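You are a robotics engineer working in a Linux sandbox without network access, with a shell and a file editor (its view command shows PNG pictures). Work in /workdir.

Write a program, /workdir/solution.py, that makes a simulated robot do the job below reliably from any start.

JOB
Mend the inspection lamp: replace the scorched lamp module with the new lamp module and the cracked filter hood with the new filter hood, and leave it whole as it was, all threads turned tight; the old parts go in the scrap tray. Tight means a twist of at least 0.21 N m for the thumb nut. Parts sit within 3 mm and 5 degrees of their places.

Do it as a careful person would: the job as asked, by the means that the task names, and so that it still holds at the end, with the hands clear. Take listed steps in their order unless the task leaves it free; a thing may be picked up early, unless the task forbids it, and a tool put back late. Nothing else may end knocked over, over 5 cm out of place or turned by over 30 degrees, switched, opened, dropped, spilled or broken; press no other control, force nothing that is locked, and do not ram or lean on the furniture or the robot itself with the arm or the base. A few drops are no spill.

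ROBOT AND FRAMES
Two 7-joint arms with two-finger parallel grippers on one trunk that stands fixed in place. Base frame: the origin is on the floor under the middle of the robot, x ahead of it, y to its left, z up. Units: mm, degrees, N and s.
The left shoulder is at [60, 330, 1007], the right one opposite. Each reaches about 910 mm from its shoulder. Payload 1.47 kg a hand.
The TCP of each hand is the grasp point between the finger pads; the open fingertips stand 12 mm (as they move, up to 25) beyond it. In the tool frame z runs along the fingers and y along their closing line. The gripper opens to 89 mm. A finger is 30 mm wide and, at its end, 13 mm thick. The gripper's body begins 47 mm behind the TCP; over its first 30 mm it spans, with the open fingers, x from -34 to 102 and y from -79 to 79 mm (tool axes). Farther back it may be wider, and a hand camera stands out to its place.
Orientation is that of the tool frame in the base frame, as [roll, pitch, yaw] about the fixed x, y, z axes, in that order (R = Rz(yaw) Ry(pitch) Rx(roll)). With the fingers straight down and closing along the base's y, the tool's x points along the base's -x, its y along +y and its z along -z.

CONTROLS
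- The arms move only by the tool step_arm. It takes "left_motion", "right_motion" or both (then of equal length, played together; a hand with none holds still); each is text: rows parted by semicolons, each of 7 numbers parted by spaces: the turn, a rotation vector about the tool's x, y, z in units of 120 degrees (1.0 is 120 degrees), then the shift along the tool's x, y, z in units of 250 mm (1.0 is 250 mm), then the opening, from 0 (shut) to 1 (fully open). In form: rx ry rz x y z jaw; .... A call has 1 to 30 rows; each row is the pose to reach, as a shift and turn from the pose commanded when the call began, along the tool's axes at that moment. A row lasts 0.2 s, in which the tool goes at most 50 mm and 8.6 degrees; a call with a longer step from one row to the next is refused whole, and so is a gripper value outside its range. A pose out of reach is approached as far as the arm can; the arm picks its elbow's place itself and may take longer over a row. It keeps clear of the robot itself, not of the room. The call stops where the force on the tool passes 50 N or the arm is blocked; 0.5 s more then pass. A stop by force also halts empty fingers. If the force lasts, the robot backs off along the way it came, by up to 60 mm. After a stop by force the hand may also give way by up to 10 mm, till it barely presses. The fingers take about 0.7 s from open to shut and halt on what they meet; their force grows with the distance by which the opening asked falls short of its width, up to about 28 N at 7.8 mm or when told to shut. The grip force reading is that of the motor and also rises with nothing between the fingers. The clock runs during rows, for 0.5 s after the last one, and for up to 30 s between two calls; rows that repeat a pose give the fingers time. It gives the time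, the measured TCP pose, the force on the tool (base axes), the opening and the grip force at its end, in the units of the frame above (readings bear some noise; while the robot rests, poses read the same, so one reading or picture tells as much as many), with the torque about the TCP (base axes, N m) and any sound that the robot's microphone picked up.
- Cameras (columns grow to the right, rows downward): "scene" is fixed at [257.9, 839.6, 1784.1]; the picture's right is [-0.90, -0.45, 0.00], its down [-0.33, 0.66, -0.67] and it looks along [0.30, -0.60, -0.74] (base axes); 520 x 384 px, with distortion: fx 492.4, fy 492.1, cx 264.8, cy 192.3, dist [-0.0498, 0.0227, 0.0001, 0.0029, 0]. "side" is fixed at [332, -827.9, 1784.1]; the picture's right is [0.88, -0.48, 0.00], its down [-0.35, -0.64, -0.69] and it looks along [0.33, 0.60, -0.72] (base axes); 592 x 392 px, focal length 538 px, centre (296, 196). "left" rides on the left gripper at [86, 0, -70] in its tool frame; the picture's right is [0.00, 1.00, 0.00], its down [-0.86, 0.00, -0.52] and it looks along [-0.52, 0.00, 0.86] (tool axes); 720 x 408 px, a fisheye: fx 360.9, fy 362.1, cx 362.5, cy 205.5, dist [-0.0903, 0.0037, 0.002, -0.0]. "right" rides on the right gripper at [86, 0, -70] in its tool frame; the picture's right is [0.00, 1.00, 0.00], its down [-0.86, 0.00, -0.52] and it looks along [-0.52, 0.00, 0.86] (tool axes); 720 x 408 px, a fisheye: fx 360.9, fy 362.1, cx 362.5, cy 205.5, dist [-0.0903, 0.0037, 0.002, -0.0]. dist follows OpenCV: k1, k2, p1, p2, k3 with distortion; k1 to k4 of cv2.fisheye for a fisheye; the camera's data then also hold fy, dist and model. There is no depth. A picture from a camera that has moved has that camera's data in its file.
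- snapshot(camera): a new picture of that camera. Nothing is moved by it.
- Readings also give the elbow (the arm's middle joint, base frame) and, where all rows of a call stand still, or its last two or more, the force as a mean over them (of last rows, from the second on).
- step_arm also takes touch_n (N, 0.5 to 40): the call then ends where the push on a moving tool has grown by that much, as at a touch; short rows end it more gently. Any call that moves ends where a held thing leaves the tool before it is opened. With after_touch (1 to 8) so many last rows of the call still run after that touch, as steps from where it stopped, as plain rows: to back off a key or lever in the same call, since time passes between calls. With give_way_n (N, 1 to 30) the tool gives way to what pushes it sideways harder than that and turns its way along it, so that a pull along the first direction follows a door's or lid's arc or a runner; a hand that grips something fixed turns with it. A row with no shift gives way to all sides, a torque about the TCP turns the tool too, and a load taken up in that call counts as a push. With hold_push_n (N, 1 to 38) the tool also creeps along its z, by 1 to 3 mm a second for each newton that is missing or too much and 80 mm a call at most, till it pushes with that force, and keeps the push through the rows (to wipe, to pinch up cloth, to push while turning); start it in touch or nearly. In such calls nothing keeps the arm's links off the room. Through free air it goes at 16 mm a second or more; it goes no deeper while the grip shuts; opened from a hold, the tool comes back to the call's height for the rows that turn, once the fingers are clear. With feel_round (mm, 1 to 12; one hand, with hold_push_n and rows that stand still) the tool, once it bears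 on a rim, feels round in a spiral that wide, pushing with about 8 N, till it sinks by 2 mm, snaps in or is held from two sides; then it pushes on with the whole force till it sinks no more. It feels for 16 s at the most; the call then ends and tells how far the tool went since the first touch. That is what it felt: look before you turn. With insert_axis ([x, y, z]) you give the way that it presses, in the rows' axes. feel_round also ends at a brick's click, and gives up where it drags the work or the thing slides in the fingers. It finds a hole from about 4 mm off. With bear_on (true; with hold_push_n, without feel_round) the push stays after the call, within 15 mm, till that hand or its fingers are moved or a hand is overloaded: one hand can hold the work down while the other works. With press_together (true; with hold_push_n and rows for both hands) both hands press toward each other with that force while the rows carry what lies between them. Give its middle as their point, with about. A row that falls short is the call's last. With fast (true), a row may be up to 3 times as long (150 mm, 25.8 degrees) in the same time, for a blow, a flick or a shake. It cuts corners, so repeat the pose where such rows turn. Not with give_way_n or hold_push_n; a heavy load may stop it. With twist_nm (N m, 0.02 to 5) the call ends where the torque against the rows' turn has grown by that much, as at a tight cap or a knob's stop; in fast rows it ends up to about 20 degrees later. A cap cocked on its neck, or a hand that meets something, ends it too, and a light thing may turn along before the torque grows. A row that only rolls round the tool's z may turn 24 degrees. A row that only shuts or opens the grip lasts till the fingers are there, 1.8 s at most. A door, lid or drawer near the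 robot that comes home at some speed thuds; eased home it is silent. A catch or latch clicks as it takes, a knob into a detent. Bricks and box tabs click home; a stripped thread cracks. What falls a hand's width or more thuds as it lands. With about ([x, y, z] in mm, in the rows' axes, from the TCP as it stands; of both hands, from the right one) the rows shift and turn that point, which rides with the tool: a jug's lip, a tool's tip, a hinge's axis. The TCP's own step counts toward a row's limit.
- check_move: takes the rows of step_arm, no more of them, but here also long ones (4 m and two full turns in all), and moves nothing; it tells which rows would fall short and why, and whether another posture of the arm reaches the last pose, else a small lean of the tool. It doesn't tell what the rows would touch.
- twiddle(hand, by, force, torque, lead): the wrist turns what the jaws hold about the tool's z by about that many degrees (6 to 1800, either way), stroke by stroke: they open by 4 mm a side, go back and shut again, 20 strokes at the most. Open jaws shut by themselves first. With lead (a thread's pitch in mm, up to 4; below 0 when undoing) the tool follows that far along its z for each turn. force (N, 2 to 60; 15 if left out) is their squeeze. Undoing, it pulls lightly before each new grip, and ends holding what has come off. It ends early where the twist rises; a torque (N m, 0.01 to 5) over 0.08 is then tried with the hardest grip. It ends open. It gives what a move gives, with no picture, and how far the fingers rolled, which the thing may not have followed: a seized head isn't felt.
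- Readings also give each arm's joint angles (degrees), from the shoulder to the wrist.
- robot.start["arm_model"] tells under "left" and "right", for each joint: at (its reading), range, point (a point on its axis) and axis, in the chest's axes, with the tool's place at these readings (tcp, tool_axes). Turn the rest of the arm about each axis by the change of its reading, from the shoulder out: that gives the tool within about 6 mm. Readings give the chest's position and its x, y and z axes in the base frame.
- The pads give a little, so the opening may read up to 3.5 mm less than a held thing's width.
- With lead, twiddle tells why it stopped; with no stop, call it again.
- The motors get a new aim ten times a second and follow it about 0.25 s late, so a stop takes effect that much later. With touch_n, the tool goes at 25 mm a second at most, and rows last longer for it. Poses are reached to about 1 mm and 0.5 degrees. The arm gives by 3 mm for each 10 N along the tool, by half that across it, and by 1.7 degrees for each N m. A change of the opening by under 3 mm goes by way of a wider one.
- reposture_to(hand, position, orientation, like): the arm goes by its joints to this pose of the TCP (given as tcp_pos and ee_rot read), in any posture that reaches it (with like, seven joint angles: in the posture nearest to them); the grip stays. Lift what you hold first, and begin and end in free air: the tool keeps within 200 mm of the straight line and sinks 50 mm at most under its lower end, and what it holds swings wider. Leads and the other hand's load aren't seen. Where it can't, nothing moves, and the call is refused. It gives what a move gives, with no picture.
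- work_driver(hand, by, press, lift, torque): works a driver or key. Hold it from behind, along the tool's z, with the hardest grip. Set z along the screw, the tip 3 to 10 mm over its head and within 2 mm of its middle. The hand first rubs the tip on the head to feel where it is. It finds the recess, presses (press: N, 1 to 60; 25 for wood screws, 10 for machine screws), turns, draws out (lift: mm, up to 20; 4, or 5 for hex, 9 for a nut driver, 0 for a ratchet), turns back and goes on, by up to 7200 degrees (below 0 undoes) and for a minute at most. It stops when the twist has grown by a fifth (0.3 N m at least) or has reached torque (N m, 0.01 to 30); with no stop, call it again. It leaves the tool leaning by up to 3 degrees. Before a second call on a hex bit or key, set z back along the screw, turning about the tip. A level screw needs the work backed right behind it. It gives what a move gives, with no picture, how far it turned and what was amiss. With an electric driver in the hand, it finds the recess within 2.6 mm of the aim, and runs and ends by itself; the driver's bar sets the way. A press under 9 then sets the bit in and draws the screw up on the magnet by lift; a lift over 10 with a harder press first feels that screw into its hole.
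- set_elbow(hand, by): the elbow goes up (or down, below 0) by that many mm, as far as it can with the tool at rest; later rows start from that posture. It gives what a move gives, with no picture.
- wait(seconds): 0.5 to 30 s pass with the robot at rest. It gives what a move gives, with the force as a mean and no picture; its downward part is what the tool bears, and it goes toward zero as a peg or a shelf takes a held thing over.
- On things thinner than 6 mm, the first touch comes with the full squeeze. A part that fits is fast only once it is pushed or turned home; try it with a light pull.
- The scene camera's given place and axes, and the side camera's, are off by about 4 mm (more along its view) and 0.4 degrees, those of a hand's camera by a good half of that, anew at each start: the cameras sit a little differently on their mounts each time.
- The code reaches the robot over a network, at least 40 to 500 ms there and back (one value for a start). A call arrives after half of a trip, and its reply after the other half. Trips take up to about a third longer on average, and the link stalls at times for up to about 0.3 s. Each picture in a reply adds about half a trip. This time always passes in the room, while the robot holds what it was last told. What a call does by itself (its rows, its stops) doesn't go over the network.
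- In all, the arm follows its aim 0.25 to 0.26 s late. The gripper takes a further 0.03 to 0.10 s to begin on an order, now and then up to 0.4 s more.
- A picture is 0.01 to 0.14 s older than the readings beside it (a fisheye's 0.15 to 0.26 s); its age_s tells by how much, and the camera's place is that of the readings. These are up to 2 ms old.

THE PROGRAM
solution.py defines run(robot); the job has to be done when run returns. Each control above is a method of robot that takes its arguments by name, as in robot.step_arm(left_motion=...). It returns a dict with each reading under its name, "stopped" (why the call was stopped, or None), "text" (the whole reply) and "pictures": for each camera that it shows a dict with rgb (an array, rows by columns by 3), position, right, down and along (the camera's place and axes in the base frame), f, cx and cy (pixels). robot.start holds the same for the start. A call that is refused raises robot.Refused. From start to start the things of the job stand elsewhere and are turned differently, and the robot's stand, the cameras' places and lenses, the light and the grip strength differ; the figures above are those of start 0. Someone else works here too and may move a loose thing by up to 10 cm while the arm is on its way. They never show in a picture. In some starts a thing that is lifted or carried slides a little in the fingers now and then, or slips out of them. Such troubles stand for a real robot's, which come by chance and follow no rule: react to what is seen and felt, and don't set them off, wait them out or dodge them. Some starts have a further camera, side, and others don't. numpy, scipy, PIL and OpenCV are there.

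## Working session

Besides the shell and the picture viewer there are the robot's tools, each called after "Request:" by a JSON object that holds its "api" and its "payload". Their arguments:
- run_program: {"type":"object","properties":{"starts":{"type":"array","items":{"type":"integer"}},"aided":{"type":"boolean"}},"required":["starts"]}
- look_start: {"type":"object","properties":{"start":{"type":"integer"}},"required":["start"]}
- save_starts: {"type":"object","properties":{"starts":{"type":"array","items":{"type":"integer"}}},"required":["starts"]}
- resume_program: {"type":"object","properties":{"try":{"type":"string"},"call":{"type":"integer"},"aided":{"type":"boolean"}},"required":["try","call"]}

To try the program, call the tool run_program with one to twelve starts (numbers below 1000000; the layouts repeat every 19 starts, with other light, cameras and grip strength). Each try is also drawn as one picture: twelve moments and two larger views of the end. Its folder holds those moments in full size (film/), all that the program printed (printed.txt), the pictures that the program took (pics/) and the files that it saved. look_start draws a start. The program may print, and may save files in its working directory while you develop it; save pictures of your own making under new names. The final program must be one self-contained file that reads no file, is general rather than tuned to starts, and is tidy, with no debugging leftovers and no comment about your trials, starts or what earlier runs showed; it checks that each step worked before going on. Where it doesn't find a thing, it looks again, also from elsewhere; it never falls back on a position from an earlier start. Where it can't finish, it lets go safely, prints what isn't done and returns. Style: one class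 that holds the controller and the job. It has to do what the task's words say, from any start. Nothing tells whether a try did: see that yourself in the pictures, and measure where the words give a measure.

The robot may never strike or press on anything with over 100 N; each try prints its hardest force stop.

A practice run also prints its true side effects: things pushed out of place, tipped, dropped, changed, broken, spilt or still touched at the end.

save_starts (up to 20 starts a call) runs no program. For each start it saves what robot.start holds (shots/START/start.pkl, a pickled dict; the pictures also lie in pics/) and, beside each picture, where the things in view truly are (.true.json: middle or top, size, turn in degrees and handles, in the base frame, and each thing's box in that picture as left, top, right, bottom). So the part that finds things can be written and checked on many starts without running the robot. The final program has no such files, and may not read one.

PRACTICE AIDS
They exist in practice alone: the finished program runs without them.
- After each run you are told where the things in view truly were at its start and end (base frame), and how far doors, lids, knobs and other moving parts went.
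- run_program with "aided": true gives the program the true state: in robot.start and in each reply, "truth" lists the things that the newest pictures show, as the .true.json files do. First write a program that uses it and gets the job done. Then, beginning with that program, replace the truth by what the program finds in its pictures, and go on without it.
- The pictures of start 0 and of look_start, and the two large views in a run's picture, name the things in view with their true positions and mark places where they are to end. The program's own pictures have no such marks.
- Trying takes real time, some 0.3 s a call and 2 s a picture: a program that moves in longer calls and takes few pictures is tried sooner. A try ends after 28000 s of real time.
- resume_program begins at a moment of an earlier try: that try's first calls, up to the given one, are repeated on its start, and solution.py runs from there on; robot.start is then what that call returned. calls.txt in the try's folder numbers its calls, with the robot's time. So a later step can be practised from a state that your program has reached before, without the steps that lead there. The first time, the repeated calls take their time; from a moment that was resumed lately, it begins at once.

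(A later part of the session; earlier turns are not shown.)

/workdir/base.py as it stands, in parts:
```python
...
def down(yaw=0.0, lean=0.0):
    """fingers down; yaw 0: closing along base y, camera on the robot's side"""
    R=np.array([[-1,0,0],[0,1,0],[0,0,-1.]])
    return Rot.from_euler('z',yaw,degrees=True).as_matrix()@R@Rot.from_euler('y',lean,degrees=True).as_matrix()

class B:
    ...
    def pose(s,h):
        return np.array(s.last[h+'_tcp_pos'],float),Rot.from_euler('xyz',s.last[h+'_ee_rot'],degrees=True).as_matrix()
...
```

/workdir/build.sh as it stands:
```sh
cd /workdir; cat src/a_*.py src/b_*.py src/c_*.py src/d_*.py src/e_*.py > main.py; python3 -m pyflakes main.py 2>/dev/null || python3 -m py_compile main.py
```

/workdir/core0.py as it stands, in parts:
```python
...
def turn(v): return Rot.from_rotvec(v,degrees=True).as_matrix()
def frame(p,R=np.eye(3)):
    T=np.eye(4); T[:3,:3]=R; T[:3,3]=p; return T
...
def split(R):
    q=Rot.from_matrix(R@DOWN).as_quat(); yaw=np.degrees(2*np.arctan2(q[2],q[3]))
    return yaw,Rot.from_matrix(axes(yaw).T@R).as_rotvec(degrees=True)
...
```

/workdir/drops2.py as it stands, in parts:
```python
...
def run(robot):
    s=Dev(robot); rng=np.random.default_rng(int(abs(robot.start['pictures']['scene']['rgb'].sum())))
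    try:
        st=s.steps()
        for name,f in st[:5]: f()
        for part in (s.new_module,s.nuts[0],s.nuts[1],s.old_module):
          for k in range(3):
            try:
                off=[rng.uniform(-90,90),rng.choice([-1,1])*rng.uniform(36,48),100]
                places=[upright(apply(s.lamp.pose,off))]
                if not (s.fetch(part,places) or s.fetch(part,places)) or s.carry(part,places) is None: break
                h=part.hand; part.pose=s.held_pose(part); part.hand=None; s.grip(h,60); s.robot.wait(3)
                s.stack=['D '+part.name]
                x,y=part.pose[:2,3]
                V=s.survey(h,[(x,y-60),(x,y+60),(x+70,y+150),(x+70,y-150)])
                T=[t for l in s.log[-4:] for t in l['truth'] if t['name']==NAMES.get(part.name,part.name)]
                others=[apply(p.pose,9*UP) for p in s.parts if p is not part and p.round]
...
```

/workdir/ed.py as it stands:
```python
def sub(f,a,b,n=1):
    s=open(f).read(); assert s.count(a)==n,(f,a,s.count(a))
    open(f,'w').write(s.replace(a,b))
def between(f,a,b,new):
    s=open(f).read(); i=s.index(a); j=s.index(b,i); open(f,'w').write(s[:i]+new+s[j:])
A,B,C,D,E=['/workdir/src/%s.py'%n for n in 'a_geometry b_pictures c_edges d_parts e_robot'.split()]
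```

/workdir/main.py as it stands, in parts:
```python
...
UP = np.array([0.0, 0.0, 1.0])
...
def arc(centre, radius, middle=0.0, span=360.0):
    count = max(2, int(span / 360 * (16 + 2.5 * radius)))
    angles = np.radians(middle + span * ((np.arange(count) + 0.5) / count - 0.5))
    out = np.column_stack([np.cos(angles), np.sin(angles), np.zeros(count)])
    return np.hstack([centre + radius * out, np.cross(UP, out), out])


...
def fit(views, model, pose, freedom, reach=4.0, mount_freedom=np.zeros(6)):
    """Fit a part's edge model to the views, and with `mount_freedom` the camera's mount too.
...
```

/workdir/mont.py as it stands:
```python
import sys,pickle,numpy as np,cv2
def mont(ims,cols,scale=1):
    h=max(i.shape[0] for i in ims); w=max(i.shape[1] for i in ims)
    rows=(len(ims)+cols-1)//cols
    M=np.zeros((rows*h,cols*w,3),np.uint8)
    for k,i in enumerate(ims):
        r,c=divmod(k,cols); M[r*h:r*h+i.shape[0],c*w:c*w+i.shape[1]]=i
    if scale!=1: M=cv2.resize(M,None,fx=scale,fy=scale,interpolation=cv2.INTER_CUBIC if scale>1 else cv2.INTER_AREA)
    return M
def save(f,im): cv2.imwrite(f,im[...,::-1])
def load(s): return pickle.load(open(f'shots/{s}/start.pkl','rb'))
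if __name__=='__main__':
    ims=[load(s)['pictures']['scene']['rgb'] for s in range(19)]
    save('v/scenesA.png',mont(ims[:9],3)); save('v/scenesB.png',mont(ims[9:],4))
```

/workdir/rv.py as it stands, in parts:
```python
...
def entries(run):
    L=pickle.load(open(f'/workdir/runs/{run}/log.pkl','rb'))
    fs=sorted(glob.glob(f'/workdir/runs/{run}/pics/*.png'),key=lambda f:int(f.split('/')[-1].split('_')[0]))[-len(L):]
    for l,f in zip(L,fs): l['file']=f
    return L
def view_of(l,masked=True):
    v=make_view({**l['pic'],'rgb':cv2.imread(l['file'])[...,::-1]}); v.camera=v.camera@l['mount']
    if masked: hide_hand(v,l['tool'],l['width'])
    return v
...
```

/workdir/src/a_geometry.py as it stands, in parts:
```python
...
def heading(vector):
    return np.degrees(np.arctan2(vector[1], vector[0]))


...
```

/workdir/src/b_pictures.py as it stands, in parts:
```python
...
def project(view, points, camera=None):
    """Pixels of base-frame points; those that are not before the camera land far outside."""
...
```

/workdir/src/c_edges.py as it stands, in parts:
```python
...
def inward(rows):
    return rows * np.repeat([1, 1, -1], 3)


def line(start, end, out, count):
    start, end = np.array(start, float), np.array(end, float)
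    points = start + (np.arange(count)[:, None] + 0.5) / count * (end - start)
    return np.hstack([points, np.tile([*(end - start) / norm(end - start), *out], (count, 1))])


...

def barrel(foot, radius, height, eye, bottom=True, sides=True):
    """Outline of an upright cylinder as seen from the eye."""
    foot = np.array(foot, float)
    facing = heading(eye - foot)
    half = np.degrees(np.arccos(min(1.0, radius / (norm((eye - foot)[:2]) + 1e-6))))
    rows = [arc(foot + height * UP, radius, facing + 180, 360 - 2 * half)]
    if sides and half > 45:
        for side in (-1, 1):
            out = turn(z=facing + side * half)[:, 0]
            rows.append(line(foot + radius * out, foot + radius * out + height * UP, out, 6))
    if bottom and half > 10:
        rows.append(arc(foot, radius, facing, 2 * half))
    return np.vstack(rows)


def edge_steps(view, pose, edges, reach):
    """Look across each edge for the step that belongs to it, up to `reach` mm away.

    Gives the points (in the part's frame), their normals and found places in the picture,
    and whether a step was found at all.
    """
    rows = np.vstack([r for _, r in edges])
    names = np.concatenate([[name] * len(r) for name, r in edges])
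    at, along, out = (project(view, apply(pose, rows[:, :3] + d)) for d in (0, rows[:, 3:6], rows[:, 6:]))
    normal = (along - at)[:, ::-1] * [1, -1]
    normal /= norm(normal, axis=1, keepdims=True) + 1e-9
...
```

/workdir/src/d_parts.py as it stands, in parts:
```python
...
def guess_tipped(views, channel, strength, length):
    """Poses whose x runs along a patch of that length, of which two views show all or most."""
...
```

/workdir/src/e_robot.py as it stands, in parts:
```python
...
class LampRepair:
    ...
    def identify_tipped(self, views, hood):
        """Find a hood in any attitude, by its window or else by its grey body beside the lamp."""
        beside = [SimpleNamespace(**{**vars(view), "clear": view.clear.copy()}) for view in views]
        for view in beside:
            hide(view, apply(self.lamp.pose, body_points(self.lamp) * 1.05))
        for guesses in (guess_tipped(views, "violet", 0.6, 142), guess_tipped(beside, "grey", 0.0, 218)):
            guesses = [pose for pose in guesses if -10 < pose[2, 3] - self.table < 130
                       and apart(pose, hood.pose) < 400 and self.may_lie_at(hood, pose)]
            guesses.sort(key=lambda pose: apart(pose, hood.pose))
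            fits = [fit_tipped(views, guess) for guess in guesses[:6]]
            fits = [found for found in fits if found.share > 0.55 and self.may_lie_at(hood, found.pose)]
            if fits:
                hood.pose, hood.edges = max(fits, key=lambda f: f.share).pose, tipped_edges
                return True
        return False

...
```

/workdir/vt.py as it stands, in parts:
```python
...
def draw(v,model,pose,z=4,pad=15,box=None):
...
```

Request:
{"api": "run_program", "payload": {"starts": [2,3,5,10,16,17], "aided": true}}

```text
start 2: the program ran to its end; ended at 730 s after 400 calls; force stops 0; side effects: ul led old was dropped, not set down; picture: runs/030_start2/film.png
truly, at the start (base frame, mm): filter hood middle [581.0, 97.0, 751.0], turned -148.0 degrees; lamp module middle [583.0, -77.0, 751.0], turned 39.0 degrees; thumb nut middle [480.0, -37.0, 819.0], turned -90.0 degrees; thumb nut middle [480.0, -233.0, 819.0], turned -90.0 degrees; cracked filter hood middle [480.0, -135.0, 799.0], turned -90.0 degrees; tray top [523.0, -393.0, 744.0], turned -86.0 degrees; lamp housing middle [480.0, -135.0, 782.0], turned -90.0 degrees; scrap tray middle [523.0, -393.0, 752.0], turned -86.0 degrees; blue last forepart middle [446.0, 345.0, 751.0], turned -180.0 degrees
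truly, at the end (base frame, mm): filter hood middle [580.0, 98.0, 751.0], turned -148.0 degrees; lamp module middle [479.0, -83.0, 789.0], turned -90.0 degrees; lamp module middle [545.0, 24.0, 756.0], turned -84.0 degrees; lamp module middle [479.0, -187.0, 789.0], turned -90.0 degrees; thumb nut middle [560.0, -153.0, 749.0], turned -22.0 degrees; thumb nut middle [593.0, 31.0, 755.0], turned -87.0 degrees; scorched lamp module middle [158.0, 62.0, 62.0], turned -158.0 degrees; cracked filter hood middle [522.0, -378.0, 755.0], turned -176.0 degrees; tray top [523.0, -393.0, 744.0], turned -86.0 degrees; green last forepart middle [452.0, 520.0, 751.0], turned -180.0 degrees; yellow last heel middle [529.0, 435.0, 774.0], turned -180.0 degrees; blue last forepart middle [446.0, 345.0, 751.0], turned -180.0 degrees; lamp housing middle [479.0, -135.0, 782.0], turned -90.0 degrees; yellow instep block middle [609.0, 430.0, 763.0], turned -180.0 degrees; orange last heel middle [636.0, 520.0, 774.0], turned -180.0 degrees; orange instep block middle [605.0, 345.0, 763.0], turned -180.0 degrees
new module [66. 60. 17.] -74.0 90 [31.0, 31.0, 22.0]
thumb nut [114. 166.  16.] -87.0 90 [28.0, 28.0, 18.0]
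thumb nut [ 81. -18.  10.] -22.0 180 [28.0, 28.0, 18.0]
scorched module [-321.  197. -677.] -158.0 90 [31.0, 31.0, 22.0]

start 3: the program ran to its end; ended at 661 s after 404 calls; force stops 0; side effects: ul led old is still touched; ul led old was dropped, not set down; picture: runs/030_start3/film.png
truly, at the start (base frame, mm): filter hood middle [521.0, 349.0, 751.0], turned 6.0 degrees; lamp module middle [432.0, 0.0, 751.0], turned -176.0 degrees; thumb nut middle [530.0, 113.0, 819.0], turned -90.0 degrees; thumb nut middle [530.0, -83.0, 819.0], turned -90.0 degrees; cracked filter hood middle [530.0, 15.0, 799.0], turned -90.0 degrees; tray top [552.0, -243.0, 744.0], turned -76.0 degrees; lamp housing middle [530.0, 15.0, 782.0], turned -90.0 degrees; scrap tray middle [552.0, -243.0, 752.0], turned -76.0 degrees; blue last forepart middle [496.0, 495.0, 751.0], turned -180.0 degrees
truly, at the end (base frame, mm): filter hood middle [521.0, 349.0, 751.0], turned 6.0 degrees; lamp module middle [530.0, 67.0, 789.0], turned -90.0 degrees; lamp module middle [606.0, 94.0, 751.0], turned -20.0 degrees; lamp module middle [530.0, -37.0, 789.0], turned -90.0 degrees; thumb nut middle [674.0, 24.0, 753.0], turned -82.0 degrees; thumb nut middle [703.0, -8.0, 749.0], turned 14.0 degrees; scorched lamp module middle [87.0, -65.0, 156.0], turned -101.0 degrees; cracked filter hood middle [549.0, -227.0, 755.0], turned -166.0 degrees; tray top [552.0, -243.0, 744.0], turned -76.0 degrees; scrap tray middle [552.0, -243.0, 752.0], turned -76.0 degrees
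new module [76. 79. 12.] -20.0 180 [31.0, 31.0, 22.0]
thumb nut [173. -23.  10.] 14.0 180 [28.0, 28.0, 18.0]
thumb nut [144.   9.  14.] -82.0 49 [28.0, 28.0, 18.0]
scorched module [-443.  -80. -583.] -101.0 90 [31.0, 31.0, 22.0]

start 5: the program ran to its end; ended at 865 s after 483 calls; force stops 0; side effects: ul led1 on the floor; picture: runs/030_start5/film.png
truly, at the start (base frame, mm): filter hood middle [574.0, 324.0, 751.0], turned -94.0 degrees; lamp module middle [690.0, 161.0, 751.0], turned -2.0 degrees; thumb nut middle [580.0, 163.0, 819.0], turned -90.0 degrees; thumb nut middle [580.0, -33.0, 819.0], turned -90.0 degrees; cracked filter hood middle [580.0, 65.0, 799.0], turned -90.0 degrees; tray top [644.0, -181.0, 744.0], turned -92.0 degrees; lamp housing middle [580.0, 65.0, 782.0], turned -90.0 degrees; scrap tray middle [644.0, -181.0, 752.0], turned -92.0 degrees
truly, at the end (base frame, mm): filter hood middle [574.0, 324.0, 751.0], turned -94.0 degrees; lamp module middle [579.0, 118.0, 789.0], turned -90.0 degrees; lamp module middle [-20.0, 1169.0, 16.0], turned 102.0 degrees; lamp module middle [580.0, 14.0, 789.0], turned -90.0 degrees; thumb nut middle [673.0, 21.0, 749.0], turned -96.0 degrees; thumb nut middle [446.0, 70.0, 749.0], turned -8.0 degrees; scorched lamp module middle [544.0, 28.0, 797.0], turned -122.0 degrees; cracked filter hood middle [643.0, -165.0, 755.0], turned -2.0 degrees; tray top [644.0, -181.0, 744.0], turned -92.0 degrees; scrap tray middle [644.0, -181.0, 752.0], turned -92.0 degrees; lamp housing middle [580.0, 66.0, 782.0], turned -90.0 degrees
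new module [195.  64.  11.] 26.0 0 [31.0, 31.0, 22.0]
new module [-600. 1103. -724.] 102.0 90 [31.0, 31.0, 22.0]
thumb nut [-134.    4.    9.] -8.0 180 [28.0, 28.0, 18.0]
thumb nut [ 93. -45.   9.] -96.0 180 [28.0, 28.0, 18.0]
scorched module [126.  35.  11.] -108.0 0 [31.0, 31.0, 22.0]
scorched module [-123.   41.   11.] -87.0 0 [31.0, 31.0, 22.0]
scorched module [-36. -38.  57.] -122.0 0 [31.0, 31.0, 22.0]

start 10: the program ran to its end; ended at 844 s after 543 calls; force stops 0; side effects: none; picture: runs/030_start10/film.png
truly, at the start (base frame, mm): filter hood middle [569.0, 230.0, 751.0], turned 32.0 degrees; lamp module middle [666.0, 83.0, 751.0], turned -123.0 degrees; thumb nut middle [580.0, 113.0, 819.0], turned -90.0 degrees; thumb nut middle [580.0, -83.0, 819.0], turned -90.0 degrees; cracked filter hood middle [580.0, 15.0, 799.0], turned -90.0 degrees; tray top [600.0, -204.0, 744.0], turned -84.0 degrees; scrap tray middle [600.0, -204.0, 752.0], turned -84.0 degrees; lamp housing middle [580.0, 15.0, 782.0], turned -90.0 degrees; blue last forepart middle [546.0, 495.0, 751.0], turned -180.0 degrees
truly, at the end (base frame, mm): filter hood middle [569.0, 230.0, 751.0], turned 32.0 degrees; lamp module middle [580.0, 67.0, 789.0], turned -90.0 degrees; lamp module middle [753.0, -186.0, 756.0], turned -144.0 degrees; lamp module middle [580.0, -37.0, 789.0], turned -90.0 degrees; thumb nut middle [430.0, 157.0, 749.0], turned -63.0 degrees; thumb nut middle [425.0, 63.0, 755.0], turned 42.0 degrees; scorched lamp module middle [714.0, -37.0, 751.0], turned -55.0 degrees; cracked filter hood middle [601.0, -219.0, 755.0], turned -174.0 degrees; tray top [600.0, -204.0, 744.0], turned -84.0 degrees; lamp housing middle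 [580.0, 15.0, 782.0], turned -90.0 degrees; scrap tray middle [600.0, -204.0, 752.0], turned -84.0 degrees; lamp leaflet middle [893.0, 105.0, 873.0], turned -79.0 degrees
new module [153.  33.  12.] -132.0 0 [31.0, 31.0, 22.0]
new module [-123.    2.   12.] 147.0 0 [31.0, 31.0, 22.0]
new module [ 173. -202.   17.] -144.0 90 [31.0, 31.0, 22.0]
thumb nut [-123.   -4.   10.] -180.0 0 [28.0, 28.0, 18.0]
thumb nut [-116.   68.   10.] 97.0 0 [28.0, 28.0, 18.0]
thumb nut [-150.  141.   10.] -63.0 0 [28.0, 28.0, 18.0]
the thumb nut is not where it was
RuntimeError('the thumb nut is nowhere to be seen')
scorched module [133. -52.  12.] -55.0 180 [31.0, 31.0, 22.0]

start 16: the program ran to its end; ended at 636 s after 411 calls; force stops 0; side effects: ul led old was dropped, not set down; picture: runs/030_start16/film.png
truly, at the start (base frame, mm): filter hood middle [481.0, 173.0, 751.0], turned 103.0 degrees; lamp module middle [612.0, -20.0, 751.0], turned 133.0 degrees; thumb nut middle [530.0, -37.0, 819.0], turned -90.0 degrees; thumb nut middle [530.0, -233.0, 819.0], turned -90.0 degrees; cracked filter hood middle [530.0, -135.0, 799.0], turned -90.0 degrees; tray top [536.0, -345.0, 744.0], turned -88.0 degrees; lamp housing middle [530.0, -135.0, 782.0], turned -90.0 degrees; scrap tray middle [536.0, -345.0, 752.0], turned -88.0 degrees; blue last forepart middle [496.0, 345.0, 751.0], turned -180.0 degrees
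truly, at the end (base frame, mm): filter hood middle [481.0, 173.0, 751.0], turned 103.0 degrees; lamp module middle [529.0, -83.0, 789.0], turned -90.0 degrees; lamp module middle [420.0, -126.0, 751.0], turned 79.0 degrees; lamp module middle [529.0, -187.0, 789.0], turned -90.0 degrees; thumb nut middle [605.0, -146.0, 749.0], turned 41.0 degrees; thumb nut middle [738.0, -185.0, 749.0], turned 10.0 degrees; scorched lamp module middle [586.0, -235.0, 751.0], turned -85.0 degrees; cracked filter hood middle [538.0, -360.0, 755.0], turned -178.0 degrees; tray top [536.0, -345.0, 744.0], turned -88.0 degrees; lamp housing middle [529.0, -135.0, 782.0], turned -90.0 degrees; scrap tray middle [536.0, -345.0, 752.0], turned -88.0 degrees; lamp leaflet middle [847.0, -88.0, 873.0], turned -80.0 degrees; blue last forepart middle [496.0, 345.0, 751.0], turned -180.0 degrees
the new module is not where it was
new module [-109.    8.   12.] 79.0 180 [31.0, 31.0, 22.0]
thumb nut [209. -51.  10.] 10.0 180 [28.0, 28.0, 18.0]
thumb nut [ 75. -12.  10.] 42.0 180 [28.0, 28.0, 18.0]
scorched module [  57. -101.   12.] -85.0 180 [31.0, 31.0, 22.0]

start 17: the program ran to its end; ended at 777 s after 486 calls; force stops 0; side effects: ul led old on the floor; ul led old was dropped, not set down; picture: runs/030_start17/film.png
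truly, at the start (base frame, mm): filter hood middle [622.0, 291.0, 751.0], turned 77.0 degrees; lamp module middle [676.0, -43.0, 751.0], turned -82.0 degrees; thumb nut middle [580.0, 113.0, 819.0], turned -90.0 degrees; thumb nut middle [580.0, -83.0, 819.0], turned -90.0 degrees; cracked filter hood middle [580.0, 15.0, 799.0], turned -90.0 degrees; tray top [554.0, -201.0, 744.0], turned -93.0 degrees; lamp housing middle [580.0, 15.0, 782.0], turned -90.0 degrees; scrap tray middle [554.0, -201.0, 752.0], turned -93.0 degrees
truly, at the end (base frame, mm): filter hood middle [622.0, 291.0, 751.0], turned 77.0 degrees; lamp module middle [580.0, 67.0, 789.0], turned -90.0 degrees; lamp module middle [418.0, 46.0, 751.0], turned -118.0 degrees; lamp module middle [580.0, -37.0, 789.0], turned -90.0 degrees; thumb nut middle [773.0, -63.0, 749.0], turned -63.0 degrees; thumb nut middle [450.0, 65.0, 749.0], turned -22.0 degrees; scorched lamp module middle [967.0, 1511.0, 16.0], turned -173.0 degrees; cracked filter hood middle [556.0, -186.0, 755.0], turned -3.0 degrees; tray top [554.0, -201.0, 744.0], turned -93.0 degrees; blue last forepart middle [546.0, 495.0, 751.0], turned -180.0 degrees; lamp housing middle [580.0, 15.0, 782.0], turned -90.0 degrees; yellow last heel middle [629.0, 585.0, 774.0], turned -180.0 degrees; orange instep block middle [705.0, 495.0, 763.0], turned -180.0 degrees; green last forepart middle [551.0, 670.0, 751.0], turned -180.0 degrees
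new module [-114.  -39.   12.] -78.0 0 [31.0, 31.0, 22.0]
new module [ 32. -32.  58.] -58.0 0 [31.0, 31.0, 22.0]
new module [-134.   37.   12.] -123.0 0 [31.0, 31.0, 22.0]
thumb nut [-129.   49.   10.] -19.0 180 [28.0, 28.0, 18.0]
thumb nut [194. -78.  10.] -63.0 180 [28.0, 28.0, 18.0]
scorched module [37. 10. 58.] -123.0 0 [31.0, 31.0, 22.0]
scorched module [ 388. 1496. -723.] -173.0 90 [31.0, 31.0, 22.0]
```

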